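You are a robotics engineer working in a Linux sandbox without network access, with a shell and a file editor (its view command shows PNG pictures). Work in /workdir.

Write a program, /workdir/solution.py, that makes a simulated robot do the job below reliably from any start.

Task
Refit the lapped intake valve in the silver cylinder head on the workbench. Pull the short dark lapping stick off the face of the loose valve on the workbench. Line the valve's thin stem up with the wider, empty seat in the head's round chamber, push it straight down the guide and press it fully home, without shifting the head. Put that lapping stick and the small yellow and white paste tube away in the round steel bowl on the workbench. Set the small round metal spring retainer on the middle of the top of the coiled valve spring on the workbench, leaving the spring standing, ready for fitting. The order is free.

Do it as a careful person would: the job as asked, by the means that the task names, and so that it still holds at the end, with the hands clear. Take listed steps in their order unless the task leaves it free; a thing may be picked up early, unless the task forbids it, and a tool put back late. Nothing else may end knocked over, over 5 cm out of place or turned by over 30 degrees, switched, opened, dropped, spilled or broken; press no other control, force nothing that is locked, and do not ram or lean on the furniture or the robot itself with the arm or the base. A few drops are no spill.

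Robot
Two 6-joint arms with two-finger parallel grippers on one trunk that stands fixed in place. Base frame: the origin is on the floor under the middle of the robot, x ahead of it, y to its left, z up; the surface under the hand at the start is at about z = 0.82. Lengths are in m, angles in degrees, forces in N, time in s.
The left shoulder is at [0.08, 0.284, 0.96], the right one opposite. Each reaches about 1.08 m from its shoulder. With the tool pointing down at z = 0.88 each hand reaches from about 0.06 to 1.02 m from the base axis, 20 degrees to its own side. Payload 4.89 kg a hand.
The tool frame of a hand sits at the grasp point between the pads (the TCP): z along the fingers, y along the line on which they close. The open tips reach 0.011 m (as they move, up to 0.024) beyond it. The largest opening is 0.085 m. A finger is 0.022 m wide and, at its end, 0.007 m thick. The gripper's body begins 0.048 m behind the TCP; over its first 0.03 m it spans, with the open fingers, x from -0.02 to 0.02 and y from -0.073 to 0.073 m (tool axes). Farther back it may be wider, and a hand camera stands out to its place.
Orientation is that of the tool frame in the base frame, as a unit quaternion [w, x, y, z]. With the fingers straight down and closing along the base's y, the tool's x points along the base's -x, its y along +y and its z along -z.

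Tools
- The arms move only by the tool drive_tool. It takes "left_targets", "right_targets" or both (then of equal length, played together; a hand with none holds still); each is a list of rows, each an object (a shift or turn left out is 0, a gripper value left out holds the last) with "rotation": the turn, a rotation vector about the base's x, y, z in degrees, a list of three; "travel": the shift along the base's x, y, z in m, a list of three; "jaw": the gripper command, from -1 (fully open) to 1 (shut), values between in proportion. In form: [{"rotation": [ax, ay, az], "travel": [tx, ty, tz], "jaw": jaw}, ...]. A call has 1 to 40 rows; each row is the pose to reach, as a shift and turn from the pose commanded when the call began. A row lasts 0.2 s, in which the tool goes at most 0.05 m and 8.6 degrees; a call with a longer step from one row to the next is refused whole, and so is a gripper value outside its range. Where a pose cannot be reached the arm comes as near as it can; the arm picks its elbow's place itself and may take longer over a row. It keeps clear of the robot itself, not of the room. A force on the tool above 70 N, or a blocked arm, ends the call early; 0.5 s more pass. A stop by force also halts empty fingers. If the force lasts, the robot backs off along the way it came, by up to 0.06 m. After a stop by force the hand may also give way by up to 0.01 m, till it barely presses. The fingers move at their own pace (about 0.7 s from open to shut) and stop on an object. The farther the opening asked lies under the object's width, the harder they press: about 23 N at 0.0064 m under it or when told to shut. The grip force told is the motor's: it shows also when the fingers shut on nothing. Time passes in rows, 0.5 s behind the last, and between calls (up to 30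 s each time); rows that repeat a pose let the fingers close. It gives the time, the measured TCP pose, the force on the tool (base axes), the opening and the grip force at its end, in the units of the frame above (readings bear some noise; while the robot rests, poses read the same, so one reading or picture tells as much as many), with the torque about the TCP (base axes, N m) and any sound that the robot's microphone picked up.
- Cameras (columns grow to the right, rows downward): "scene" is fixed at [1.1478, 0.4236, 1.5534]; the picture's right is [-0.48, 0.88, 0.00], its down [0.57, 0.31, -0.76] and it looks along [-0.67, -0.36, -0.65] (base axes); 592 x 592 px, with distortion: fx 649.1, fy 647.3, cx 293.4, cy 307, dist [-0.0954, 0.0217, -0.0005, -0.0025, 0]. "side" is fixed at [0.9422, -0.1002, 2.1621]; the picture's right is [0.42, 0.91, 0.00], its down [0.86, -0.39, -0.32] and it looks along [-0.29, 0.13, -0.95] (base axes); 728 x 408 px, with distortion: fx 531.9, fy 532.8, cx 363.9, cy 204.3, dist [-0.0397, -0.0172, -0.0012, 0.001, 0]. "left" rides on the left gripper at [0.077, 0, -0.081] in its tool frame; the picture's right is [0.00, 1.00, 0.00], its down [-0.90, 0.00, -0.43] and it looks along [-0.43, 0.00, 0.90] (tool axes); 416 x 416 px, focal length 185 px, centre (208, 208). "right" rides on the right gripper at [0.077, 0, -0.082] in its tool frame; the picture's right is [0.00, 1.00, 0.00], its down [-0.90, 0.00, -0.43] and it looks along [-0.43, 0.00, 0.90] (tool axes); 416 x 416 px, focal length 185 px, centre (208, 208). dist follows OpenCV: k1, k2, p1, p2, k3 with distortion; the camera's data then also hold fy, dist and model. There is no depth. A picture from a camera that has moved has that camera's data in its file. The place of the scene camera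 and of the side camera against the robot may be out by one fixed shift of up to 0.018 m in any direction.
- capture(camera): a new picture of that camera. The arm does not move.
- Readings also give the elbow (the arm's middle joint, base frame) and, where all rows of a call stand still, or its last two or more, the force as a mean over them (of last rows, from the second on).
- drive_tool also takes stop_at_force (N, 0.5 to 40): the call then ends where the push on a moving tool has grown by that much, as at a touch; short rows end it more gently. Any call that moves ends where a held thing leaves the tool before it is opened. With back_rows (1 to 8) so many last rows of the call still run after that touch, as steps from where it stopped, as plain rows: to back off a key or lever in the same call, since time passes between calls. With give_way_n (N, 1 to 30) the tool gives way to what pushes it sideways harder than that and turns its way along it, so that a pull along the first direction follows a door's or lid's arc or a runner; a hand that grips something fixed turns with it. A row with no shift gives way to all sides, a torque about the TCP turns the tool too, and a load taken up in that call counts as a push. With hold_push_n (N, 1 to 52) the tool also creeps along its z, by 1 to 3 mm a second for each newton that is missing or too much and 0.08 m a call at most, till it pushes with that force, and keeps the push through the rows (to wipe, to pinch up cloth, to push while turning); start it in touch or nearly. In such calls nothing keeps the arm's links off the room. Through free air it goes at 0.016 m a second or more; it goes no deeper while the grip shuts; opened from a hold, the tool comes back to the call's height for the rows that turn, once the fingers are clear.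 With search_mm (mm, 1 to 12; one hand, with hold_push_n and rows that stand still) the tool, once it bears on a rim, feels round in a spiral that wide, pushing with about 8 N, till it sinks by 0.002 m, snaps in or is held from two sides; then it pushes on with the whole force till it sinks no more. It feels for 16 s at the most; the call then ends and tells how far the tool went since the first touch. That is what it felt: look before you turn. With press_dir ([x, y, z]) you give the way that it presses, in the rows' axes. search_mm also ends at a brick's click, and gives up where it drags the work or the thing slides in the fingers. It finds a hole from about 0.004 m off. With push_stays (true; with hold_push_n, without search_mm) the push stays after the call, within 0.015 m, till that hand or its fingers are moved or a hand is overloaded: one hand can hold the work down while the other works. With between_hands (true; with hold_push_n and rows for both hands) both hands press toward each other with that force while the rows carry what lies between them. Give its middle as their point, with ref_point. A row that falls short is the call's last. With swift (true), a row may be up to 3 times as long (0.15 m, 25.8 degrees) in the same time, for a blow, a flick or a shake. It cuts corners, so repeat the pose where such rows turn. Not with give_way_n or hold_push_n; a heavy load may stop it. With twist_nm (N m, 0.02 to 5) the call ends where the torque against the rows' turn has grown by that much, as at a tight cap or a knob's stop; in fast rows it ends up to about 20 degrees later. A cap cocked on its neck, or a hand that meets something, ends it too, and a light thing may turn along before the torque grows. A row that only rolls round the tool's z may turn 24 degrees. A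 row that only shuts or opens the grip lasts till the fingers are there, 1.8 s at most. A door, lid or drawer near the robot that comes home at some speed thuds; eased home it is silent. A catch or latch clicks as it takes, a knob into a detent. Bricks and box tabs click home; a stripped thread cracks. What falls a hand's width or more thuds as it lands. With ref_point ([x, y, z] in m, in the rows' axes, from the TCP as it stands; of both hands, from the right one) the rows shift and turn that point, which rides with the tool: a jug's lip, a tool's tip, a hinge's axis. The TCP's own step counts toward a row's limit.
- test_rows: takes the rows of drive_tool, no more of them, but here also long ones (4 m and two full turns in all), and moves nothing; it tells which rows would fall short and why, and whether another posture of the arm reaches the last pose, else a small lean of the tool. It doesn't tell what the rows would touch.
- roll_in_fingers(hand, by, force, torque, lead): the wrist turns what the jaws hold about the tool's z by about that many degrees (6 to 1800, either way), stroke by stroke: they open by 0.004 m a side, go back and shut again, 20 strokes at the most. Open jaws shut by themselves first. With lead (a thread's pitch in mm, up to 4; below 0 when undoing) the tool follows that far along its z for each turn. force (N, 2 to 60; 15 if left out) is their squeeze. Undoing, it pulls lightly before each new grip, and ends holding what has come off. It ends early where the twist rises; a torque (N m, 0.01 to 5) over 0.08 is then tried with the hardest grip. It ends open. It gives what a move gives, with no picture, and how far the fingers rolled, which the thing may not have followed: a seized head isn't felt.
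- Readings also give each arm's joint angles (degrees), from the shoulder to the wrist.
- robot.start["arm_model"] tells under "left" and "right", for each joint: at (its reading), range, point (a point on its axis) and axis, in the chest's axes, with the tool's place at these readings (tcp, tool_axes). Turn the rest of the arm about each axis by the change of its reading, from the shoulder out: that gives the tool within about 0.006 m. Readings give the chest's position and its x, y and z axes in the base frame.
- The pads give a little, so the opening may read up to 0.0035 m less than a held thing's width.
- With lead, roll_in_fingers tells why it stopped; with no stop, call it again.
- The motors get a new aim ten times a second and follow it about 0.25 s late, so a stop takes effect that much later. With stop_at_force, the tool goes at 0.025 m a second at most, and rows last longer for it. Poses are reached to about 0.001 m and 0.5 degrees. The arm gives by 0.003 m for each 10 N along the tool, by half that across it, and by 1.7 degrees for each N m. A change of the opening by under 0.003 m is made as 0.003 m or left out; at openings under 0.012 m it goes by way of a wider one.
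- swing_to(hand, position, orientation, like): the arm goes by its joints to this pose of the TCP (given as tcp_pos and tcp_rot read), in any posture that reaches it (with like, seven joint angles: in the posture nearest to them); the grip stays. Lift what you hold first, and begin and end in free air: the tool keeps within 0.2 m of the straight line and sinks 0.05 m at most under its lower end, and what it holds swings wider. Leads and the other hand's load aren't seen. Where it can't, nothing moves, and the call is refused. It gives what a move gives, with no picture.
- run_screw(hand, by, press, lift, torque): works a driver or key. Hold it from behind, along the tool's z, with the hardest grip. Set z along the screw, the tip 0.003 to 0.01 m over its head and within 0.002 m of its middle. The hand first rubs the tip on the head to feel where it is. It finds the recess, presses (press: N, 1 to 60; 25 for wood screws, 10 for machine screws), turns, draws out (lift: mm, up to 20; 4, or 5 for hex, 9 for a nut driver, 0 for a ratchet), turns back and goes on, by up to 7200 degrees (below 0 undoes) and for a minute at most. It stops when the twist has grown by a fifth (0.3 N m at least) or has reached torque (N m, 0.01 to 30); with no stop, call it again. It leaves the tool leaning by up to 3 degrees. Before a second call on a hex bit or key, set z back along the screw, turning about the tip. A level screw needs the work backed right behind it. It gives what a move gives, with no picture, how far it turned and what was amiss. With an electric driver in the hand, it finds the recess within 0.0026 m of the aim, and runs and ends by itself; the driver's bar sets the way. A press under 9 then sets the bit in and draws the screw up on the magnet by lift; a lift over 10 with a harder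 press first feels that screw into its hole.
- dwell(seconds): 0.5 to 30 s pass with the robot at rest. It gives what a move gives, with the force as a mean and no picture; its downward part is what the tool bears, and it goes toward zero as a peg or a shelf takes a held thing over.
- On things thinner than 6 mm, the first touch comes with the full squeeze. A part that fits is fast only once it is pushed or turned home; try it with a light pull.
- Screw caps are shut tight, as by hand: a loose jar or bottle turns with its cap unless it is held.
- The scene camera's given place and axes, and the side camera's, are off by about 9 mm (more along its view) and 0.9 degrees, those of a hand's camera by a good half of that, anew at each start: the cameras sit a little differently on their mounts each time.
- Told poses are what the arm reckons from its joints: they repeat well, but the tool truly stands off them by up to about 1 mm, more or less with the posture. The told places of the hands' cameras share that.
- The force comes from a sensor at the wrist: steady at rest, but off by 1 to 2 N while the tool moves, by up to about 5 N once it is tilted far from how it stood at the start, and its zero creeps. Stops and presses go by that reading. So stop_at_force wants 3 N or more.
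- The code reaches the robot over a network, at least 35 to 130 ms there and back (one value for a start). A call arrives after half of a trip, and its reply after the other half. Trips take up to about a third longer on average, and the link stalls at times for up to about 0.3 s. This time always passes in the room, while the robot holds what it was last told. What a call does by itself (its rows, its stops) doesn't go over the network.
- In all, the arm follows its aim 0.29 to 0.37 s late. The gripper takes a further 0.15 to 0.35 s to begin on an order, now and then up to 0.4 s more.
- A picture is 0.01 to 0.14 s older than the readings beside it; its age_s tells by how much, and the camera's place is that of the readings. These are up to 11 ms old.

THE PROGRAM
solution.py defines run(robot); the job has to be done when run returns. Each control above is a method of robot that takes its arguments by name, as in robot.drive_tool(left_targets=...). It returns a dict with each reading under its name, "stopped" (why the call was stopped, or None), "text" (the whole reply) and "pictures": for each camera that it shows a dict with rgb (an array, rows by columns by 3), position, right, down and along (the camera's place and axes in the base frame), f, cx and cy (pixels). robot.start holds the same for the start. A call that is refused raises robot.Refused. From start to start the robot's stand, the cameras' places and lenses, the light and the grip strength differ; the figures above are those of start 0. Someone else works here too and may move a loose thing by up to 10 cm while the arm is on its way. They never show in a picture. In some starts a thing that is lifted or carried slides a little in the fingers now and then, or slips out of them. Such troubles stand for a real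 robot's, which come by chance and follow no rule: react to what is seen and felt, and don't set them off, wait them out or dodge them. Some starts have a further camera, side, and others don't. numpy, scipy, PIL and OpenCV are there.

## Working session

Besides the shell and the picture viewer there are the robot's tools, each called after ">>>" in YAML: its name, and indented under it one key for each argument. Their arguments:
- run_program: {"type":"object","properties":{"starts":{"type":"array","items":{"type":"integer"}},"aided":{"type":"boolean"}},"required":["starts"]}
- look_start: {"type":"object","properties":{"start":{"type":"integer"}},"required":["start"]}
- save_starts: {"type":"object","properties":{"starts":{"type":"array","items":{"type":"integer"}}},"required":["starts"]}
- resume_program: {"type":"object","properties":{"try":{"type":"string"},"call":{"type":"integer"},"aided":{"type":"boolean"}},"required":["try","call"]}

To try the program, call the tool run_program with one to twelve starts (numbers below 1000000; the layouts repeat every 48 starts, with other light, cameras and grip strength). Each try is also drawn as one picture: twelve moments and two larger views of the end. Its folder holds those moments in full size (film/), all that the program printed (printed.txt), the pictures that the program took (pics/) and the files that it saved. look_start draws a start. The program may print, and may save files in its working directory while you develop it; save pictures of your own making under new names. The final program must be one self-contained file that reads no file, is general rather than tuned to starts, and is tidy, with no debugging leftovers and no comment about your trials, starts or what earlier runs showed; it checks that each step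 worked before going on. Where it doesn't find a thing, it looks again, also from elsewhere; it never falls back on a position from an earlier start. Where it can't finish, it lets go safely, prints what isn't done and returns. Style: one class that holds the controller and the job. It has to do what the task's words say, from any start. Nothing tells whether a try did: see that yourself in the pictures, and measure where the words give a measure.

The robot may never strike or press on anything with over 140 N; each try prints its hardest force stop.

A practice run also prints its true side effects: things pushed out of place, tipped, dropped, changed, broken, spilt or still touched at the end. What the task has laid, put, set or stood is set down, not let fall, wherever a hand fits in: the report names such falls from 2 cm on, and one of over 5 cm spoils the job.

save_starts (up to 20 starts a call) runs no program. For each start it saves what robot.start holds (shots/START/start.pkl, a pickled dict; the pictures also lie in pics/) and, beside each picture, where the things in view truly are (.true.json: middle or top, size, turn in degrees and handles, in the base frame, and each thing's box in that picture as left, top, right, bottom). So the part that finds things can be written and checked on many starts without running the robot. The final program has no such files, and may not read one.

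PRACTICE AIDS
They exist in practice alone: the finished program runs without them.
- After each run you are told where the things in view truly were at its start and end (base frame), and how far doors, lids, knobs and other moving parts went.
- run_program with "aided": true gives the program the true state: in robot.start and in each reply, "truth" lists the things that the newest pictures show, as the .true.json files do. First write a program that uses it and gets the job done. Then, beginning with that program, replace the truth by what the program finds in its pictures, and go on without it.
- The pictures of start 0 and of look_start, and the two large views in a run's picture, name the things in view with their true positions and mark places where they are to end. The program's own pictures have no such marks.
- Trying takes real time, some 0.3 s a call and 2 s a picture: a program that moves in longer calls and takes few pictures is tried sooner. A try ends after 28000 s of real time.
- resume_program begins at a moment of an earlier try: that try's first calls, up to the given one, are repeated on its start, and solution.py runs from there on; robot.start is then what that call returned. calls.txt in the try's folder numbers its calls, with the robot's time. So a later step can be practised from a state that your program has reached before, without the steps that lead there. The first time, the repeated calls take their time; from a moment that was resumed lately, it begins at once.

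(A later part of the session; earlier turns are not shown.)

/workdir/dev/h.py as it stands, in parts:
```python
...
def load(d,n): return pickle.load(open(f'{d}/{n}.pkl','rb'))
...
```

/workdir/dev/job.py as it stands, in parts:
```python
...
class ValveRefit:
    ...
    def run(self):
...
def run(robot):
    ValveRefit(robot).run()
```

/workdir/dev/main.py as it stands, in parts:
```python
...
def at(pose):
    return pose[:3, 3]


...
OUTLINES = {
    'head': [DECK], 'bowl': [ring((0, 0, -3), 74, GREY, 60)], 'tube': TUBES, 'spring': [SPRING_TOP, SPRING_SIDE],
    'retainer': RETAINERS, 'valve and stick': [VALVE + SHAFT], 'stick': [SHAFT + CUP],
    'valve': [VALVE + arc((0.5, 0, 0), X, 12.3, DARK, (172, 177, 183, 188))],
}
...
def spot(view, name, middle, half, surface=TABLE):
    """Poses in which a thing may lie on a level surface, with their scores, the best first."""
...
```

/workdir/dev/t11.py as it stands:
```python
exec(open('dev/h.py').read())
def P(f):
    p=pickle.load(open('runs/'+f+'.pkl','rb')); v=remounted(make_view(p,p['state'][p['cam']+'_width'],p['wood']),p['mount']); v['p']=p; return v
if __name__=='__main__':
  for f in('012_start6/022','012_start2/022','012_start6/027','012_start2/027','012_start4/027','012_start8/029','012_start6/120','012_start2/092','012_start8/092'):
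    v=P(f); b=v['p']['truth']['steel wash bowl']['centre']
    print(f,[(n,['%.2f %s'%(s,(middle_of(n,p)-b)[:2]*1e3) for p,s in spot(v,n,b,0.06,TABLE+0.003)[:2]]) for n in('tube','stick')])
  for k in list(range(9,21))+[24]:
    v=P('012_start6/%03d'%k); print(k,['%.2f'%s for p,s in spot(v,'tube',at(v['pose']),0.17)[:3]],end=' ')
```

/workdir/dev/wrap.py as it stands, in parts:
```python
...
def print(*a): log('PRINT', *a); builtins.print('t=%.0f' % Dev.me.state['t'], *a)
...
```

>>> run_program:
  starts: [20,21,22,23,24,25,26,27,28,29,30,31]
  aided: true

```text
start 20: the simulator could not run this start; take another

start 21: the simulator could not run this start; take another

start 22: the program ran to its end; ended at 348 s after 120 calls; force stops 0; side effects: none; picture: runs/014_start22/film.png
truly, at the start (base frame, m): intake valve middle [0.585, 0.0, 0.835], turned -136.0 degrees; intake valve guide top [0.624, -0.158, 0.834], turned 15.0 degrees; lapping stick middle [0.648, -0.024, 0.829], turned -136.0 degrees; steel wash bowl middle [0.83, -0.04, 0.85], turned -90.0 degrees; valve paste tube middle [0.529, -0.32, 0.829], turned 10.0 degrees; spring retainer middle [0.43, 0.14, 0.823], turned -90.0 degrees; valve spring middle [0.55, 0.18, 0.838], turned -90.0 degrees; exhaust valve middle [0.63, -0.183, 0.867], turned 15.0 degrees; cylinder head middle [0.615, -0.169, 0.865], turned 15.0 degrees; tube cap middle [0.499, -0.32, 0.83], turned 10.0 degrees; wire brush middle [0.658, -0.409, 0.828], turned -110.0 degrees; steel valve tray middle [0.75, 0.16, 0.842], turned -84.0 degrees; cotton rag middle [0.578, 0.376, 0.821], its own corners [[0.47, 0.482, 0.822], [0.471, 0.267, 0.822], [0.689, 0.268, 0.821], [0.685, 0.488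, 0.822]], 98% lying open
truly, at the end (base frame, m): intake valve middle [0.585, 0.0, 0.835], turned -136.0 degrees; intake valve guide top [0.624, -0.158, 0.834], turned 15.0 degrees; lapping stick middle [0.648, -0.024, 0.829], turned -136.0 degrees; steel wash bowl middle [0.83, -0.04, 0.85], turned -90.0 degrees; valve paste tube middle [0.836, -0.048, 0.827], turned -154.0 degrees; spring retainer middle [0.43, 0.14, 0.823], turned -90.0 degrees; valve spring middle [0.55, 0.18, 0.838], turned -90.0 degrees; labelled petrol bottle middle [0.35, -0.8, 0.921], turned -90.0 degrees; cotton rag middle [0.578, 0.376, 0.821], its own corners [[0.47, 0.482, 0.822], [0.471, 0.267, 0.822], [0.689, 0.268, 0.821], [0.685, 0.488, 0.822]], 98% lying open; paint brush middle [0.55, -0.68, 0.827], turned -70.0 degrees; wire brush middle [0.658, -0.409, 0.828], turned -110.0 degrees
scenario tube_bowl
t=274 Trouble: injected drop of the tube.
t=348 All is done.

start 23: the simulator could not run this start; take another

start 24: the program ran to its end; ended at 311 s after 115 calls; force stops 0; side effects: none; picture: runs/014_start24/film.png
truly, at the start (base frame, m): intake valve middle [0.585, 0.1, 0.835], turned -136.0 degrees; intake valve guide top [0.624, -0.058, 0.834], turned 15.0 degrees; lapping stick middle [0.648, 0.076, 0.829], turned -136.0 degrees; steel wash bowl middle [0.83, 0.06, 0.85], turned -90.0 degrees; valve paste tube middle [0.529, -0.22, 0.829], turned 10.0 degrees; spring retainer middle [0.43, 0.24, 0.823], turned -90.0 degrees; valve spring middle [0.55, 0.28, 0.838], turned -90.0 degrees; exhaust valve middle [0.63, -0.083, 0.867], turned 15.0 degrees; cylinder head middle [0.615, -0.069, 0.865], turned 15.0 degrees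; tube cap middle [0.499, -0.22, 0.83], turned 10.0 degrees; steel valve tray middle [0.75, 0.26, 0.842], turned -84.0 degrees; cotton rag middle [0.578, 0.476, 0.821], its own corners [[0.47, 0.582, 0.822], [0.471, 0.367, 0.822], [0.689, 0.368, 0.821], [0.685, 0.588, 0.822]], 98% lying open; wire brush middle [0.658, -0.309, 0.828], turned -110.0 degrees
truly, at the end (base frame, m): intake valve middle [0.585, 0.1, 0.835], turned -136.0 degrees; intake valve guide top [0.624, -0.058, 0.834], turned 15.0 degrees; lapping stick middle [0.648, 0.076, 0.829], turned -136.0 degrees; steel wash bowl middle [0.83, 0.06, 0.85], turned -90.0 degrees; valve paste tube middle [0.529, -0.22, 0.829], turned 10.0 degrees; spring retainer middle [0.551, 0.28, 0.859], turned -90.0 degrees; valve spring middle [0.55, 0.28, 0.838], turned -90.0 degrees; bottle cap middle [0.35, -0.7, 1.019], turned -90.0 degrees; labelled petrol bottle middle [0.35, -0.7, 0.921], turned -90.0 degrees; paint brush middle [0.55, -0.58, 0.827], turned -70.0 degrees; cotton rag middle [0.578, 0.476, 0.821], its own corners [[0.47, 0.582, 0.822], [0.471, 0.367, 0.822], [0.689, 0.368, 0.821], [0.685, 0.588, 0.822]], 98% lying open; tube cap middle [0.499, -0.22, 0.83], turned 10.0 degrees; wire brush middle [0.658, -0.309, 0.828], turned -110.0 degrees
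truly, parts that move: right workbench drawer slides from 0 (shut) to 320 (open) mm: 0 at the start, 0 to 0 on the way, 0 at the end; left workbench drawer slides from 0 (shut) to 320 (open) mm: 0 at the start, 0 to 0 on the way, 0 at the end
scenario retainer_way
t=266 Trouble: injected drop of the retainer.
t=311 All is done.

start 25: the program did not end by itself; ended at 93 s after 63 calls; force stops 0; side effects: none; picture: runs/014_start25/film.png
truly, at the start (base frame, m): intake valve middle [0.585, 0.0, 0.835], turned -136.0 degrees; intake valve guide top [0.624, -0.158, 0.834], turned 15.0 degrees; lapping stick middle [0.648, -0.024, 0.829], turned -136.0 degrees; steel wash bowl middle [0.83, -0.04, 0.85], turned -90.0 degrees; valve paste tube middle [0.529, -0.32, 0.829], turned 10.0 degrees; spring retainer middle [0.43, 0.14, 0.823], turned -90.0 degrees; valve spring middle [0.55, 0.18, 0.838], turned -90.0 degrees; exhaust valve middle [0.63, -0.183, 0.867], turned 15.0 degrees; cylinder head middle [0.615, -0.169, 0.865], turned 15.0 degrees; tube cap middle [0.499, -0.32, 0.83], turned 10.0 degrees; steel valve tray middle [0.75, 0.16, 0.842], turned -84.0 degrees; cotton rag middle [0.578, 0.376, 0.821], its own corners [[0.47, 0.482, 0.822], [0.471, 0.267, 0.822], [0.689, 0.268, 0.821], [0.685, 0.488, 0.822]], 98% lying open; wire brush middle [0.658, -0.409, 0.828], turned -110.0 degrees
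truly, at the end (base frame, m): intake valve middle [0.585, 0.0, 0.835], turned -136.0 degrees; intake valve guide top [0.624, -0.158, 0.834], turned 15.0 degrees; lapping stick middle [0.648, -0.024, 0.829], turned -136.0 degrees; steel wash bowl middle [0.83, -0.04, 0.85], turned -90.0 degrees; valve paste tube middle [0.529, -0.32, 0.829], turned 10.0 degrees; spring retainer middle [0.43, 0.14, 0.823], turned -90.0 degrees; valve spring middle [0.55, 0.18, 0.838], turned -90.0 degrees; torch middle [0.88, 0.37, 0.842], turned -75.0 degrees; steel valve tray middle [0.75, 0.16, 0.842], turned -84.0 degrees; cotton rag middle [0.578, 0.376, 0.821], its own corners [[0.47, 0.482, 0.822], [0.471, 0.267, 0.822], [0.689, 0.268, 0.821], [0.685, 0.488, 0.822]], 98% lying open; tube cap middle [0.499, -0.32, 0.83], turned 10.0 degrees; labelled petrol bottle middle [0.35, -0.8, 0.921], turned -90.0 degrees; paint brush middle [0.55, -0.68, 0.827], turned -70.0 degrees; wire brush middle [0.658, -0.409, 0.828], turned -110.0 degrees
truly, parts that move: left workbench drawer slides from 0 (shut) to 320 (open) mm: 0 at the start, 0 to 0 on the way, 0 at the end
scenario stick_bowl

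start 26: the program ran to its end; ended at 373 s after 139 calls; force stops 0; side effects: none; picture: runs/014_start26/film.png
truly, at the start (base frame, m): intake valve middle [0.585, 0.05, 0.835], turned -136.0 degrees; intake valve guide top [0.624, -0.108, 0.834], turned 15.0 degrees; lapping stick middle [0.648, 0.026, 0.829], turned -136.0 degrees; steel wash bowl middle [0.83, 0.01, 0.85], turned -90.0 degrees; valve paste tube middle [0.529, -0.27, 0.829], turned 10.0 degrees; spring retainer middle [0.43, 0.19, 0.823], turned -90.0 degrees; valve spring middle [0.55, 0.23, 0.838], turned -90.0 degrees; exhaust valve middle [0.63, -0.133, 0.867], turned 15.0 degrees; cylinder head middle [0.615, -0.119, 0.865], turned 15.0 degrees; tube cap middle [0.499, -0.27, 0.83], turned 10.0 degrees; cotton rag middle [0.578, 0.426, 0.821], its own corners [[0.47, 0.532, 0.822], [0.471, 0.317, 0.822], [0.689, 0.318, 0.821], [0.685, 0.538, 0.822]], 98% lying open; wire brush middle [0.658, -0.359, 0.828], turned -110.0 degrees; steel valve tray middle [0.75, 0.21, 0.842], turned -84.0 degrees
truly, at the end (base frame, m): intake valve middle [0.585, 0.05, 0.835], turned -136.0 degrees; intake valve guide top [0.624, -0.108, 0.834], turned 15.0 degrees; lapping stick middle [0.648, 0.026, 0.829], turned -136.0 degrees; steel wash bowl middle [0.83, 0.01, 0.85], turned -90.0 degrees; valve paste tube middle [0.529, -0.27, 0.829], turned 10.0 degrees; spring retainer middle [0.55, 0.229, 0.859], turned 89.0 degrees; valve spring middle [0.55, 0.23, 0.838], turned -90.0 degrees; bottle cap middle [0.35, -0.75, 1.019], turned -90.0 degrees; labelled petrol bottle middle [0.35, -0.75, 0.921], turned -90.0 degrees; cotton rag middle [0.578, 0.426, 0.821], its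 own corners [[0.47, 0.532, 0.822], [0.471, 0.317, 0.822], [0.689, 0.318, 0.821], [0.685, 0.538, 0.822]], 98% lying open; paint brush middle [0.55, -0.63, 0.827], turned -70.0 degrees; tube cap middle [0.499, -0.27, 0.83], turned 10.0 degrees; wire brush middle [0.658, -0.359, 0.828], turned -110.0 degrees
truly, parts that move: left workbench drawer slides from 0 (shut) to 320 (open) mm: 0 at the start, 0 to 0 on the way, 0 at the end
scenario retainer_way
t=276 Trouble: injected drop of the retainer.
t=373 All is done.

start 27: the simulator could not run this start; take another

start 28: the program ran to its end; ended at 366 s after 120 calls; force stops 0; side effects: none; picture: runs/014_start28/film.png
truly, at the start (base frame, m): intake valve middle [0.585, 0.0, 0.835], turned -136.0 degrees; intake valve guide top [0.624, -0.158, 0.834], turned 15.0 degrees; lapping stick middle [0.648, -0.024, 0.829], turned -136.0 degrees; steel wash bowl middle [0.83, -0.04, 0.85], turned -90.0 degrees; valve paste tube middle [0.529, -0.32, 0.829], turned 10.0 degrees; spring retainer middle [0.43, 0.14, 0.823], turned -90.0 degrees; valve spring middle [0.55, 0.18, 0.838], turned -90.0 degrees; exhaust valve middle [0.63, -0.183, 0.867], turned 15.0 degrees; cylinder head middle [0.615, -0.169, 0.865], turned 15.0 degrees; tube cap middle [0.499, -0.32, 0.83], turned 10.0 degrees; cotton rag middle [0.578, 0.376, 0.821], its own corners [[0.47, 0.482, 0.822], [0.471, 0.267, 0.822], [0.689, 0.268, 0.821], [0.685, 0.488, 0.822]], 98% lying open; steel valve tray middle [0.75, 0.16, 0.842], turned -84.0 degrees; wire brush middle [0.658, -0.409, 0.828], turned -110.0 degrees
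truly, at the end (base frame, m): intake valve middle [0.585, 0.0, 0.835], turned -136.0 degrees; intake valve guide top [0.624, -0.158, 0.834], turned 15.0 degrees; lapping stick middle [0.648, -0.024, 0.829], turned -136.0 degrees; steel wash bowl middle [0.83, -0.04, 0.85], turned -90.0 degrees; valve paste tube middle [0.837, -0.048, 0.833], turned 37.0 degrees; spring retainer middle [0.43, 0.14, 0.823], turned -90.0 degrees; valve spring middle [0.55, 0.18, 0.838], turned -90.0 degrees; labelled petrol bottle middle [0.35, -0.8, 0.921], turned -90.0 degrees; cotton rag middle [0.578, 0.376, 0.821], its own corners [[0.47, 0.482, 0.822], [0.471, 0.267, 0.822], [0.689, 0.268, 0.821], [0.685, 0.488, 0.822]], 98% lying open; paint brush middle [0.55, -0.68, 0.827], turned -70.0 degrees; wire brush middle [0.658, -0.409, 0.828], turned -110.0 degrees
scenario tube_bowl
t=292 Trouble: injected drop of the tube.
t=366 All is done.

start 29: the program ran to its end; ended at 1416 s after 692 calls; force stops 0; side effects: none; picture: runs/014_start29/film.png
truly, at the start (base frame, m): intake valve middle [0.585, 0.05, 0.835], turned -136.0 degrees; intake valve guide top [0.624, -0.108, 0.834], turned 15.0 degrees; lapping stick middle [0.648, 0.026, 0.829], turned -136.0 degrees; steel wash bowl middle [0.83, 0.01, 0.85], turned -90.0 degrees; valve paste tube middle [0.529, -0.27, 0.829], turned 10.0 degrees; spring retainer middle [0.43, 0.19, 0.823], turned -90.0 degrees; valve spring middle [0.55, 0.23, 0.838], turned -90.0 degrees; exhaust valve middle [0.63, -0.133, 0.867], turned 15.0 degrees; cylinder head middle [0.615, -0.119, 0.865], turned 15.0 degrees; tube cap middle [0.499, -0.27, 0.83], turned 10.0 degrees; steel valve tray middle [0.75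, 0.21, 0.842], turned -84.0 degrees; wire brush middle [0.658, -0.359, 0.828], turned -110.0 degrees; cotton rag middle [0.578, 0.426, 0.821], its own corners [[0.47, 0.532, 0.822], [0.471, 0.317, 0.822], [0.689, 0.318, 0.821], [0.685, 0.538, 0.822]], 98% lying open
truly, at the end (base frame, m): intake valve middle [0.637, -0.124, 0.907], turned 6.0 degrees; intake valve guide top [0.624, -0.108, 0.834], turned 15.0 degrees; lapping stick middle [0.821, 0.025, 0.831], turned -61.0 degrees; steel wash bowl middle [0.83, 0.01, 0.85], turned -90.0 degrees; valve paste tube middle [0.529, -0.27, 0.829], turned 10.0 degrees; spring retainer middle [0.43, 0.19, 0.823], turned -90.0 degrees; valve spring middle [0.55, 0.23, 0.838], turned -90.0 degrees; bottle cap middle [0.35, -0.75, 1.019], turned -90.0 degrees; labelled petrol bottle middle [0.35, -0.75, 0.921], turned -90.0 degrees; cotton rag middle [0.578, 0.426, 0.821], its own corners [[0.47, 0.532, 0.822], [0.471, 0.317, 0.822], [0.689, 0.318, 0.821], [0.685, 0.538, 0.822]], 98% lying open; paint brush middle [0.55, -0.63, 0.827], turned -70.0 degrees; tube cap middle [0.499, -0.27, 0.83], turned 10.0 degrees; wire brush middle [0.658, -0.359, 0.828], turned -110.0 degrees
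truly, parts that move: right workbench drawer slides from 0 (shut) to 320 (open) mm: 0 at the start, 0 to 0 on the way, 0 at the end; left workbench drawer slides from 0 (shut) to 320 (open) mm: 0 at the start, 0 to 0 on the way, 0 at the end
scenario valve_port
t=379 Trouble: injected drop of the valve.
t=730 Trouble: the valve was not found.
t=1113 Trouble: the valve was not found.
t=1413 Trouble: the valve was not found.
t=1416 Not done: the valve is not home in the head.

start 30: the program ran to its end; ended at 1176 s after 531 calls; force stops 0; side effects: none; picture: runs/014_start30/film.png
truly, at the start (base frame, m): intake valve middle [0.585, 0.0, 0.835], turned -136.0 degrees; intake valve guide top [0.624, -0.158, 0.834], turned 15.0 degrees; lapping stick middle [0.648, -0.024, 0.829], turned -136.0 degrees; steel wash bowl middle [0.83, -0.04, 0.85], turned -90.0 degrees; valve paste tube middle [0.529, -0.32, 0.829], turned 10.0 degrees; spring retainer middle [0.43, 0.14, 0.823], turned -90.0 degrees; valve spring middle [0.55, 0.18, 0.838], turned -90.0 degrees; exhaust valve middle [0.63, -0.183, 0.867], turned 15.0 degrees; cylinder head middle [0.615, -0.169, 0.865], turned 15.0 degrees; tube cap middle [0.499, -0.32, 0.83], turned 10.0 degrees; cotton rag middle [0.578, 0.376, 0.821], its own corners [[0.47, 0.482, 0.822], [0.471, 0.267, 0.822], [0.689, 0.268, 0.821], [0.685, 0.488, 0.822]], 98% lying open; wire brush middle [0.658, -0.409, 0.828], turned -110.0 degrees; steel valve tray middle [0.75, 0.16, 0.842], turned -84.0 degrees
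truly, at the end (base frame, m): intake valve middle [0.635, -0.151, 0.905], turned 15.0 degrees; intake valve guide top [0.624, -0.158, 0.834], turned 15.0 degrees; lapping stick middle [0.82, -0.02, 0.832], turned -63.0 degrees; steel wash bowl middle [0.83, -0.039, 0.85], turned -90.0 degrees; valve paste tube middle [0.529, -0.32, 0.829], turned 10.0 degrees; spring retainer middle [0.43, 0.14, 0.823], turned -90.0 degrees; valve spring middle [0.55, 0.18, 0.838], turned -90.0 degrees; tube cap middle [0.499, -0.32, 0.83], turned 10.0 degrees; labelled petrol bottle middle [0.35, -0.8, 0.921], turned -90.0 degrees; cotton rag middle [0.578, 0.376, 0.821], its own corners [[0.47, 0.482, 0.822], [0.471, 0.267, 0.822], [0.689, 0.268, 0.821], [0.685, 0.488, 0.822]], 98% lying open; paint brush middle [0.55, -0.68, 0.827], turned -70.0 degrees; wire brush middle [0.658, -0.409, 0.828], turned -110.0 degrees
truly, parts that move: left workbench drawer slides from 0 (shut) to 320 (open) mm: 0 at the start, 0 to 0 on the way, 0 at the end
scenario valve_port
t=369 Trouble: injected drop of the valve.
t=657 Trouble: the valve was not found.
t=900 Trouble: the valve was not found.
t=1172 Trouble: the valve was not found.
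t=1176 Not done: the valve is not home in the head.

start 31: the program ran to its end; ended at 547 s after 221 calls; force stops 0; side effects: none; picture: runs/014_start31/film.png
truly, at the start (base frame, m): intake valve middle [0.585, 0.05, 0.835], turned -136.0 degrees; intake valve guide top [0.624, -0.108, 0.834], turned 15.0 degrees; lapping stick middle [0.648, 0.026, 0.829], turned -136.0 degrees; steel wash bowl middle [0.83, 0.01, 0.85], turned -90.0 degrees; valve paste tube middle [0.529, -0.27, 0.829], turned 10.0 degrees; spring retainer middle [0.43, 0.19, 0.823], turned -90.0 degrees; valve spring middle [0.55, 0.23, 0.838], turned -90.0 degrees; exhaust valve middle [0.63, -0.133, 0.867], turned 15.0 degrees; cylinder head middle [0.615, -0.119, 0.865], turned 15.0 degrees; steel valve tray middle [0.75, 0.21, 0.842], turned -84.0 degrees; cotton rag middle [0.578, 0.426, 0.821], its own corners [[0.47, 0.533, 0.822], [0.471, 0.317, 0.822], [0.689, 0.318, 0.821], [0.685, 0.538, 0.822]], 98% lying open; tube cap middle [0.499, -0.27, 0.83], turned 10.0 degrees; wire brush middle [0.658, -0.359, 0.828], turned -110.0 degrees; torch middle [0.88, 0.42, 0.842], turned -75.0 degrees
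truly, at the end (base frame, m): intake valve middle [0.624, -0.108, 0.867], turned -104.0 degrees; intake valve guide top [0.624, -0.108, 0.834], turned 15.0 degrees; lapping stick middle [0.82, 0.028, 0.831], turned -61.0 degrees; steel wash bowl middle [0.83, 0.01, 0.85], turned -90.0 degrees; valve paste tube middle [0.529, -0.27, 0.829], turned 10.0 degrees; spring retainer middle [0.43, 0.19, 0.823], turned -90.0 degrees; valve spring middle [0.55, 0.23, 0.838], turned -90.0 degrees; bottle cap middle [0.35, -0.75, 1.019], turned -90.0 degrees; labelled petrol bottle middle [0.35, -0.75, 0.921], turned -90.0 degrees; cotton rag middle [0.578, 0.426, 0.821], its own corners [[0.47, 0.533, 0.822], [0.471, 0.317, 0.822], [0.689, 0.318, 0.821], [0.685, 0.538, 0.822]], 98% lying open; paint brush middle [0.55, -0.63, 0.827], turned -70.0 degrees; tube cap middle [0.499, -0.27, 0.83], turned 10.0 degrees; wire brush middle [0.658, -0.359, 0.828], turned -110.0 degrees
truly, parts that move: left workbench drawer slides from 0 (shut) to 320 (open) mm: 0 at the start, 0 to 0 on the way, 0 at the end
scenario valve_way
t=365 Trouble: injected drop of the valve.
t=546 All is done.
```

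```bash
cd /workdir && nproc; free -g; df -h . | tail -1; ls runs | tail -14 | tr '\n' ' '; echo; tail -5 runs/014_start25/log.txt | cut -c1-200; cat runs/014_start25/printed.txt | tail -5; tail -3 runs/014_start25/calls.txt | cut -c1-200; ls runs/014_start20 2>/dev/null | head; grep -h "^cpu" runs/013*/log.txt runs/014*/log.txt | tr '\n' ' '; cat /sys/fs/cgroup/memory.max /sys/fs/cgroup/memory.peak /sys/fs/cgroup/memory.events /sys/fs/cgroup/cpu.max 2>/dev/null; du -sh runs
```

```text
2
               total        used        free      shared  buff/cache   available
Mem:               3           0           3           0           0           3
Swap:              0           0           0
/dev/vda        252G  3.5G   78G   5% /
013_start18 013_start19 014_start20 014_start21 014_start22 014_start23 014_start24 014_start25 014_start26 014_start27 014_start28 014_start29 014_start30 014_start31 
      spot head 13 0.26 [ 807.1 -461.3  910. ] yaw 136
      spot head 14 0.31 [772.8 -41.6 910. ] yaw -83 | 0.27 [725.7  65.7 910. ] yaw 96
      spot head 15 
      spot head 16 0.27 [575.5 114.7 910. ] yaw 180
      spot head 17 0.28 [746.3 194.1 910. ] yaw 6 | 0.27 [640.8 134.6 910. ] yaw -173
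scenario stick_bowl
61 92.2 s drive_tool
62 93.3 s dwell
63 93.3 s capture
001.pkl
002.pkl
003.pkl
004.pkl
005.pkl
006.pkl
007.pkl
008.pkl
009.pkl
010.pkl
cpu 115.21406949899999 cpu 115.32387491 cpu 125.331978934 cpu 118.421516637 cpu 112.22068959 cpu 115.317059473 cpu 286.656492174 cpu 122.805222922 cpu 147.11423518299998 cpu 133.491306136 cpu 131.51163389899997 cpu 144.91376333600002 cpu 307.037424685 cpu 257.172674104 cpu 151.483680961 1.8G	runs
```

```bash
cd /workdir && for s in 22 26; do echo == $s; awk '/INJECT/{f=1} f' runs/014_start$s/log.txt | grep -v "TEXT\|  pic \|<park" | cut -c1-170 | head -60; done
```

```text
== 22
INJECT [ 829.3 -127.1  902.1] yaw -158
   #90 jaws right 50.4 -> 50.7 F [-1.0, -0.1, -0.2]
PRINT Trouble: injected drop of the tube.
clear_hands
   #91 t=276 R [ 824.1 -129.2  957.8] yaw 22 lean 0 e [-0.2 -0.  -0.2] F [-1.2, 0.2, -0.4] w 50.7  back_off<attempt
put_away tube
in_bowl right tube
find bowl right
   #94 t=286 R [ 869.  -107.8  981.2] yaw -60 lean 0 e [-0.3 -0.8  1.2] F [-1.2, 0.5, -0.3] w 51.2  travel<look_down
      MOVED valve paste tube [0.529, -0.32, 0.829] -> [0.836, -0.174, 0.823] 119.0 72
      spot bowl 26 0.86 [831.1 -40.3 880. ] yaw 0
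   found bowl [831.1 -40.3 880. ] yaw 0
      spot tube 26 
   -> False
pick_up tube right
find tube right
   #97 t=293 R [ 891.9 -179.3  930.7] yaw -0 lean 0 e [-0.1  0.7  0.4] F [-0.8, -0.2, 0.1] w 51.2  travel<look_down
      spot tube 27 0.84 [ 836.8 -176.   830. ] yaw 117 | 0.35 [ 843.1 -195.6  830. ] yaw -79
   #100 t=299 R [ 901.9 -211.7  929.6] yaw -30 lean 0 e [-0.1 -0.1 -0.4] F [-1.0, 0.0, -0.1] w 50.7  travel<look_down
      spot tube 28 0.86 [ 837.5 -176.2  830. ] yaw 118 | 0.34 [ 844.1 -195.4  830. ] yaw -79
   found tube [ 837.5 -176.2  830. ] yaw 118
take right tube
   #103 t=305 R [ 835.1 -170.7  886.3] yaw -62 lean 0 e [0.4 0.2 0.3] F [-0.8, -0.1, -0.4] w 50.7  travel<take
      fit <genexpr> 0.57 d [ 4.6 -0.   0. ] rot [0.  0.  0.2]
      fit <genexpr> 0.19 d [2.  2.9 0. ] rot [0.  0.  0.9]
   #106 t=310 R [ 834.7 -171.5  845.8] yaw -62 lean 0 e [ 0.  -0.6 -0.2] F [-1.1, 0.1, -0.1] w 50.7  take<g
   #107 jaws right 0.0 -> 30.7 F [-0.6, 0.1, 0.3]
   #108 t=316 R [ 834.6 -172.   918.4] yaw -62 lean 0 e [-0.1 -0.5  0.3] F [-0.8, 0.4, -0.3] w 30.7  travel<put_away
   #109 t=320 R [833.  -49.7 923.8] yaw 26 lean 0 e [-0.5  0.5  0.1] F [-0.8, 0.3, -0.3] w 30.7  travel<put_away
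      MOVED valve paste tube [0.836, -0.174, 0.823] -> [0.836, -0.048, 0.901] -153.0 73
      fit <genexpr> 0.74 d [-0.5  0.6  0. ] rot [ 0.  0. -0.]
set_down right
   #112 t=327 R [833.9 -49.5 856.6] yaw 26 lean 0 e [ 0.4  0.7 -0.1] F [-0.9, -0.1, -0.2] w 30.7  set_down<g
   #113 t=330 R [833.8 -50.  849.6] yaw 26 lean 0 e [0.3 0.2 6.9] F [-0.8, 0.0, 0.2] w 30.7 TOUCH set_down<g
   #114 jaws right 36.7 -> 37.2 F [-0.8, -0.1, -0.1]
   #115 t=334 R [833.5 -49.9 880. ] yaw 26 lean 0 e [-0.2  0.   0.4] F [-1.2, 0.0, -0.3] w 37.2  rise<set_down
in_bowl right tube
find bowl right
   #116 t=336 R [833.4 -49.9 931.8] yaw 26 lean 0 e [-0.1  0.  -0.6] F [-0.9, 0.2, -0.6] w 37.2  travel<look_down
   #117 t=340 R [ 870.  -107.3  980. ] yaw -60 lean 0 e [ 0.4 -0.3  0. ] F [-1.1, 0.5, -0.8] w 37.2  travel<look_down
      MOVED valve paste tube [0.836, -0.048, 0.901] -> [0.836, -0.048, 0.827] -154.0 72
      spot bowl 31 0.86 [831.  -40.6 880. ] yaw 0
   found bowl [831.  -40.6 880. ] yaw 0
      spot tube 31 0.84 [838.4 -47.3 833. ] yaw -154 | 0.39 [855.6 -37.7 833. ] yaw 32
   -> True
clear_hands
PRINT All is done.
cpu 147.11423518299998
== 26
INJECT [575.4 229.3 876.6] yaw 0
   #91 jaws left 32.9 -> 33.3 F [-0.4, -1.0, -0.2]
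PRINT Trouble: injected drop of the retainer.
clear_hands
   #92 t=278 L [574.5 229.2 942.3] yaw 0 lean 0 e [-0.3  0.2 -0.3] F [0.7, -1.1, -0.5] w 33.3  back_off<attempt
set_retainer retainer
   #94 t=284 L [627.8 228.5 941. ] yaw 0 lean 0 e [ 0.2 -0.9 -0. ] F [0.1, -1.0, -0.4] w 33.3  travel<look_down
      MOVED spring retainer [0.43, 0.19, 0.823] -> [0.574, 0.23, 0.823] -90.0 0
      spot retainer 28 0.46 [550.5 229.5 858. ] yaw 0 | 0.37 [569.8 229.  858. ] yaw 0
find spring left
   #97 t=290 L [628.  230.1 910.3] yaw 0 lean 0 e [0.4 0.7 0.3] F [0.9, -0.5, -0.3] w 33.3  travel<look_down
      spot spring 29 0.94 [550.6 229.7 856. ] yaw 0 | 0.44 [559.  243.5 856. ] yaw 0
   found spring [550.6 229.7 856. ] yaw 0
pick_up retainer left
find retainer left
   #100 t=294 L [627.8 230.1 922.5] yaw 0 lean 0 e [ 0.  -0.1 -0.3] F [-0.4, -0.5, -0.6] w 33.3  travel<look_down
   #101 t=295 L [652.4 228.9 922.9] yaw 0 lean 0 e [ 0.  -0.4  0.1] F [0.8, -1.1, -0.4] w 33.3  travel<look_down
   #102 t=296 L [652.8 229.8 904.9] yaw 0 lean 0 e [ 0.4  0.5 -0.1] F [0.1, -0.3, 0.0] w 33.3  travel<look_down
      spot retainer 30 1.10 [575.  229.2 822. ] yaw 0 | 0.86 [575.2 229.3 822. ] yaw 0
   found retainer [575.  229.2 822. ] yaw 0
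fetch_out left retainer
   #105 t=301 L [652.4 230.  923.5] yaw 0 lean 0 e [-0.4  0.1  0.7] F [0.1, -0.3, 0.0] w 33.3  travel<fetch_out
   #106 t=302 L [589.5 228.7 922.5] yaw 0 lean 15 e [ 0.2 -0.5 -0.3] F [0.7, -1.5, -0.2] w 37.1  travel<fetch_out
   #107 t=304 L [589.1 229.5 885.1] yaw 0 lean 15 e [-0.2  0.3 -0.3] F [-0.2, -0.6, -0.7] w 37.1  travel<fetch_out
   #108 t=308 L [579.4 228.9 846.7] yaw -0 lean 15 e [ 0.5 -0.3 -0.1] F [0.0, -1.2, -0.2] w 37.1  fetch_out<g
   #109 jaws left 0.0 -> 18.9 F [0.6, -1.5, 0.6]
   #110 t=312 L [609.1 244.5 850.5] yaw -0 lean 15 e [-0.3 -0.3 -0.4] F [0.5, -0.8, -0.7] w 18.9  fetch_out<g
lay_aside left
   #111 t=314 L [609.1 244.3 872.8] yaw -0 lean 15 e [ 0.  -0.2 -0.1] F [0.5, -0.7, -0.1] w 18.9  travel<lay_aside
   #113 t=321 L [575.9 100.9 877.3] yaw -180 lean 15 e [0.3 0.9 0.4] F [0.3, -0.1, -0.7] w 12.9  travel<lay_aside
   #114 t=325 L [575.5 100.2 850.3] yaw -180 lean 15 e [-0.1  0.2 33.4] F [0.5, -1.0, 0.2] w 12.9 TOUCH lay_aside<g
   #115 jaws left 20.9 -> 20.6 F [0.4, -0.8, -0.3]
   #116 t=328 L [565.1 100.  889. ] yaw 180 lean 15 e [0.  0.1 0.1] F [1.1, -0.6, -1.3] w 20.6  back_off<lay_aside
find retainer left
   #118 t=336 L [656.9  99.8 904.2] yaw -0 lean 0 e [ 0.1 -0.3 -0.8] F [-0.5, -1.5, -0.6] w 20.6  travel<look_down
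      MOVED spring retainer [0.574, 0.23, 0.823] -> [0.581, 0.101, 0.823] 89.0 0
      spot retainer 31 0.98 [581.2 100.1 822. ] yaw 0 | 0.75 [581.1 100.1 822. ] yaw 0
   found retainer [581.2 100.1 822. ] yaw 0
take left retainer
   #121 t=341 L [581.3 100.7 886.8] yaw -0 lean 0 e [0.1 0.6 0. ] F [0.5, -0.3, -0.1] w 31.5  travel<take
      fit <genexpr> 0.09 d [2.1 0.3 0. ] rot [0.  0.  0.6]
      fit <genexpr> 0.58 d [1.2 0.2 0. ] rot [ 0.  0. -0.]
      fit <genexpr> 0.76 d [0.2 0.2 0. ] rot [ 0.   0.  -0.3]
   #124 t=346 L [580.9 100.2 847.3] yaw 0 lean 0 e [-0.3  0.1  0.5] F [0.1, -0.7, -0.4] w 31.5  take<g
   #125 jaws left 0.0 -> 13.3 F [-0.7, -1.1, 1.8]
   #126 t=350 L [580.8 100.1 897.8] yaw 0 lean 0 e [-0.1 -0.1 -1.4] F [-0.2, -0.9, -1.0] w 13.3  travel<set_retainer
   #127 t=352 L [575.2 229.5 902.3] yaw 0 lean 0 e [-0.1 -0.3  0.2] F [0.9, -1.1, -0.6] w 13.3  travel<set_retainer
      MOVED spring retainer [0.581, 0.101, 0.823] -> [0.575, 0.23, 0.878] 89.0 0
      fit <genexpr> 0.56 d [-0.  -0.4  0. ] rot [0.  0.  0.1]
      fit <genexpr> 0.92 d [-0.  -0.2  0. ] rot [ 0.  0. -0.]
   #130 t=356 L [550.8 229.9 900.3] yaw -0 lean 0 e [0.5 0.2 0.1] F [0.9, -1.2, -0.5] w 13.3  set_retainer<g
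set_down left
   #131 t=358 L [550.1 230.1 892.4] yaw 0 lean 0 e [-0.2  0.4  0.2] F [0.9, -0.7, -0.2] w 13.3  set_down<g
   #132 t=361 L [550.3 229.2 884.4] yaw 0 lean 0 e [-0.  -0.5  6.2] F [0.7, -0.9, 0.6] w 12.9 TOUCH set_down<g
   #133 jaws left 18.9 -> 19.2 F [0.4, -0.7, -0.1]
   #134 t=365 L [550.1 229.4 914.8] yaw 0 lean 0 e [-0.2  0.2  0.5] F [1.2, -1.3, -1.1] w 19.2  rise<set_down
   #135 t=366 L [627.3 229.5 940.4] yaw -0 lean 0 e [-0.3 -0.2 -0.6] F [0.4, -1.0, -0.7] w 19.2  travel<look_down
      MOVED spring retainer [0.575, 0.23, 0.878] -> [0.55, 0.229, 0.859] 89.0 0
      spot retainer 34 1.07 [550.7 229.  858. ] yaw 0 | 0.83 [550.4 229.  858. ] yaw 0
clear_hands
```

```bash
cd /workdir && (dmesg 2>/dev/null | grep -i "killed process\|out of memory" | tail -6 | cut -c1-200); for s in 20 21 23 27; do tail -1 runs/014_start$s/log.txt | cut -c1-120; done; cat > /tmp/prof.py <<'E'
exec(open('dev/t11.py').read().split("if __name__")[0])
import cProfile,pstats,resource
print('rss',resource.getrusage(0).ru_maxrss/1e3)
t=time.process_time(); v=P('013_start18/012'); print('view',time.process_time()-t)
for n in OUTLINES:
    t=time.process_time(); r=spot(v,n,at(v['pose'])+0.02*X,0.17); print(n,'%.2f'%(time.process_time()-t),['%.2f'%s for p,s in r], resource.getrusage(0).ru_maxrss/1e3)
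cProfile.run("spot(v,'head',at(v['pose']),0.17);spot(v,'tube',at(v['pose']),0.17)",'/tmp/p.out'); pstats.Stats('/tmp/p.out').sort_stats('tottime').print_stats(9)
E
python3 /tmp/prof.py | cut -c1-140
```

```text
      spot head 16 0.26 [620.1 -59.9 910. ] yaw -73
      spot head 17 0.30 [674.  -53.8 910. ] yaw 108 | 0.28 [762.2  67.7 910. ] yaw -84
      spot head 14 0.34 [ 624.3 -107.6  910. ] yaw 15 | 0.32 [682.  -89.7 910. ] yaw 19
      spot head 18 
rss 94.128
view 0.2467130700000002
head 2.18 ['1.00', '0.40', '0.38', '0.34'] 172.804
bowl 0.67 ['0.21', '0.19', '0.18', '0.18'] 172.804
tube 2.22 ['0.75', '0.51', '0.43', '0.43', '0.39', '0.34', '0.33', '0.28'] 172.804
spring 0.60 ['0.54', '0.51', '0.42', '0.37', '0.34', '0.33', '0.32', '0.31'] 172.804
retainer 0.83 ['0.49', '0.47', '0.44', '0.42', '0.41', '0.41', '0.40', '0.39', '0.38', '0.37', '0.34', '0.34'] 172.804
valve and stick 1.38 ['0.66', '0.31', '0.30', '0.29'] 172.804
stick 0.56 ['0.64', '0.55', '0.51', '0.48'] 172.804
valve 0.75 ['0.58', '0.41', '0.40', '0.38'] 172.804
Fri Dec 25 06:14:22 2026    /tmp/p.out

         232238 function calls (231050 primitive calls) in 3.090 seconds

   Ordered by: internal time
   List reduced from 153 to 9 due to restriction <9>

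   ncalls  tottime  percall  cumtime  percall filename:lineno(function)
        3    1.210    0.403    1.451    0.484 <string>:300(scan)
     2493    0.447    0.000    0.447    0.000 {method 'reduce' of 'numpy.ufunc' objects}
      183    0.267    0.001    0.881    0.005 <string>:195(trace)
      363    0.247    0.001    0.248    0.001 <string>:222(project)
      729    0.108    0.000    0.423    0.001 <string>:30(unit)
      486    0.097    0.000    0.097    0.000 {remap}
    29846    0.075    0.000    0.075    0.000 {method 'astype' of 'numpy.ndarray' objects}
```

```bash
cd /workdir && for s in 29 30 31; do echo == $s; awk '/INJECT/{f=1} f' runs/014_start$s/log.txt | grep -v "TEXT\|<park" | cut -c1-170 | head -$([ $s = 31 ] && echo 48 || echo 22); done
```

```text
== 29
INJECT [ 621.7 -107.1  984.4] yaw -135
   #144 jaws right 44.4 -> 44.4 F [0.7, 0.3, -0.7]
PRINT Trouble: injected drop of the valve.
clear_hands
fit_valve valve
seated
find head right
   #146 t=386 R [ 700.8 -108.2 1010.4] yaw -0 lean 1 e [ 0.2 -0.3  0.4] F [0.2, -0.1, -0.2] w 44.4  travel<look_down
      MOVED intake valve [0.623, -0.108, 0.959] -> [0.637, -0.124, 0.907] 6.0 64
      pic 036 right
      spot head 36 1.10 [ 623.5 -107.6  910. ] yaw 15 | 0.37 [ 637.3 -115.6  910. ] yaw -73
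   found head [ 623.5 -107.6  910. ] yaw 15
      fit seated 0.27 d [-4.2 -2.9  0. ] rot [0. 0. 0.]
   -> False
hand_over
pick_up valve left
find valve left
   #150 t=398 L [ 697.9 -107.2 1014.7] yaw -0 lean 0 e [-0.6  0.  -0.3] F [-0.1, -0.3, -0.3] w 30.0  travel<look_down
      pic 037 left
      spot valve 37 0.39 [646.8 -57.4 922.3] yaw -63 | 0.34 [ 643.3 -106.6  921.6] yaw 101
   #153 t=402 L [ 699.1 -106.7 1040. ] yaw 0 lean 0 e [0.4 0.4 0. ] F [0.1, 0.5, -0.5] w 30.0  travel<look_down
      pic 038 left
== 30
INJECT [ 624.6 -158.5  958.7] yaw 177
   #144 jaws right 44.6 -> 45.2 F [1.7, -0.5, 0.7]
PRINT Trouble: injected drop of the valve.
clear_hands
fit_valve valve
seated
find head right
   #146 t=377 R [ 700.4 -158.3 1010.3] yaw -0 lean 0 e [-0.5 -0.3  0.3] F [1.2, -1.0, 0.5] w 45.2  travel<look_down
      MOVED intake valve [0.623, -0.158, 0.958] -> [0.635, -0.151, 0.905] 15.0 41
      pic 036 right
      spot head 36 1.03 [ 623.8 -157.9  910. ] yaw 15 | 0.36 [ 641.6 -161.8  910. ] yaw -66
   found head [ 623.8 -157.9  910. ] yaw 15
      fit seated 0.09 d [-4.1 -2.5  0. ] rot [ 0.  0. -0.]
   -> False
hand_over
pick_up valve left
find valve left
   #150 t=389 L [ 691.3 -120.2 1014.7] yaw 30 lean 0 e [ 0.2 -0.2 -0.3] F [-0.6, -0.2, -0.7] w 30.0  travel<look_down
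      pic 037 left
      spot valve 37 0.37 [ 599.7 -146.6  922.5] yaw 106 | 0.33 [ 645.5 -105.5  922.2] yaw -63
   #153 t=394 L [ 691.2 -119.9 1040.8] yaw 30 lean 0 e [-0.1  0.1  0.8] F [-0.7, -0.4, -0.4] w 30.0  travel<look_down
      pic 038 left
== 31
INJECT [547.   18.  994.8] yaw 79
   #140 jaws right 44.5 -> 44.0 F [-0.5, 0.4, 0.7]
PRINT Trouble: injected drop of the valve.
clear_hands
fit_valve valve
seated
find head right
   #142 t=373 R [ 699.6 -107.9 1009.9] yaw 0 lean 1 e [-0.3  0.3 -0.1] F [0.1, 0.5, 0.0] w 44.0  travel<look_down
      MOVED intake valve [0.503, 0.123, 0.855] -> [0.546, 0.013, 0.828] -14.0 81
      pic 035 right
      spot head 35 1.13 [ 623. -108.  910.] yaw 15 | 0.38 [ 618.  -127.7  910. ] yaw 110
   found head [ 623. -108.  910.] yaw 15
      fit seated 0.22 d [-4.1 -2.7  0. ] rot [ 0.  0. -0.]
   -> False
hand_over
pick_up valve left
find valve left
   #146 t=384 L [627.   33.8 924.6] yaw -0 lean 0 e [-0.1 -0.1 -0.4] F [0.0, -0.3, -0.4] w 30.0  travel<look_down
      pic 036 left
      spot valve 36 0.78 [553.1  44.2 832. ] yaw -103 | 0.40 [534.4 -38.1 832.5] yaw 77
   #149 t=388 L [623.   11.5 925.6] yaw -0 lean 0 e [0.5 0.2 0.6] F [0.3, 0.1, -0.4] w 30.0  travel<look_down
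      pic 037 left
      spot valve 37 0.72 [553.2  44.5 832.1] yaw -103 | 0.43 [554.3  59.9 832.5] yaw -100
   found valve [553.2  44.5 832.1] yaw -103
take left valve
   #152 t=395 L [544.4   8.7 913.3] yaw -103 lean 9 e [-0.2  0.1 -0.5] F [-0.2, 0.2, -0.6] w 22.0  travel<take
   #153 t=397 L [544.4   8.6 886.8] yaw -103 lean 9 e [-0.2  0.   0.3] F [-0.4, -0.1, -0.5] w 22.0  travel<take
      pic 038 left
      fit <genexpr> 0.68 d [ 1.7 -0.   0. ] rot [-0.   0.   0.5]
   #156 t=402 L [546.3  14.5 847. ] yaw -103 lean 9 e [ 0.1 -0.1  0. ] F [-0.3, -0.2, -0.5] w 22.0  take<g
   #157 jaws left 0.0 -> 4.7 F [0.0, -0.1, -0.3]
lay_aside left
   #158 t=405 L [546.4  14.6 872.9] yaw -103 lean 9 e [ 0.1  0.2 -0.4] F [-0.3, 0.0, -0.8] w 4.7  travel<lay_aside
   #159 t=408 L [489.1  59.6 877.5] yaw 180 lean 8 e [ 0.  -0.4  0.2] F [0.1, -0.2, -1.0] w 4.7  travel<lay_aside
   #160 t=412 L [489.2  60.2 846.9] yaw 180 lean 9 e [ 0.1  0.2 29.6] F [-0.2, 0.0, 0.8] w 4.7 TOUCH lay_aside<g
   #161 jaws left 12.7 -> 12.7 F [-0.6, 0.0, 0.0]
   #162 t=416 L [482.7  60.2 886.4] yaw 180 lean 9 e [-0.6  0.1 -0. ] F [-0.3, 0.0, -0.2] w 12.7  back_off<lay_aside
pick_up valve left
find valve left
   #164 t=423 L [564.2  59.6 925.3] yaw 0 lean 0 e [ 0.9 -0.7  0.3] F [-0.3, -0.1, -0.8] w 12.7  travel<look_down
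      MOVED intake valve [0.546, 0.013, 0.828] -> [0.487, 0.06, 0.827] -91.0 82
      pic 039 left
      spot valve 39 0.69 [520.6  60.3 832.3] yaw -180 | 0.42 [434.9  59.9 832.4] yaw 0
   found valve [520.6  60.3 832.3] yaw -180
take left valve
   #167 t=427 L [483.3  60.8 886.7] yaw 1 lean 9 e [-0.3  0.7  0.1] F [0.3, 0.0, -0.2] w 22.0  travel<take
      pic 040 left
      fit <genexpr> 0.80 d [-0.7  0.1  0. ] rot [ 0.   0.  -0.2]
```

```bash
cd /workdir && python3 - <<'E'
import pickle,cv2,numpy as np
ims=[]
for s in (29,30):
  for n in (21,36,37):
    d=pickle.load(open('runs/014_start%d/%03d.pkl'%(s,n),'rb'))
    ims.append(cv2.resize(d['rgb'][40:200,128:288],None,fx=3,fy=3,interpolation=cv2.INTER_CUBIC))
  print(d['truth']['intake valve'])
im=np.vstack([np.hstack(ims[:3]),np.hstack(ims[3:])])
cv2.imwrite('pics/a.png',im[...,::-1])
E
```

```text
{'name': 'intake valve', 'centre': [0.637, -0.124, 0.907], 'size': [0.025, 0.025, 0.068], 'yaw': 6.0, 'tilt': 64, 'foot_top_z': [0.876, 0.937]}
{'name': 'intake valve', 'centre': [0.635, -0.151, 0.905], 'size': [0.025, 0.025, 0.068], 'yaw': 15.0, 'tilt': 41, 'foot_top_z': [0.869, 0.941]}
```

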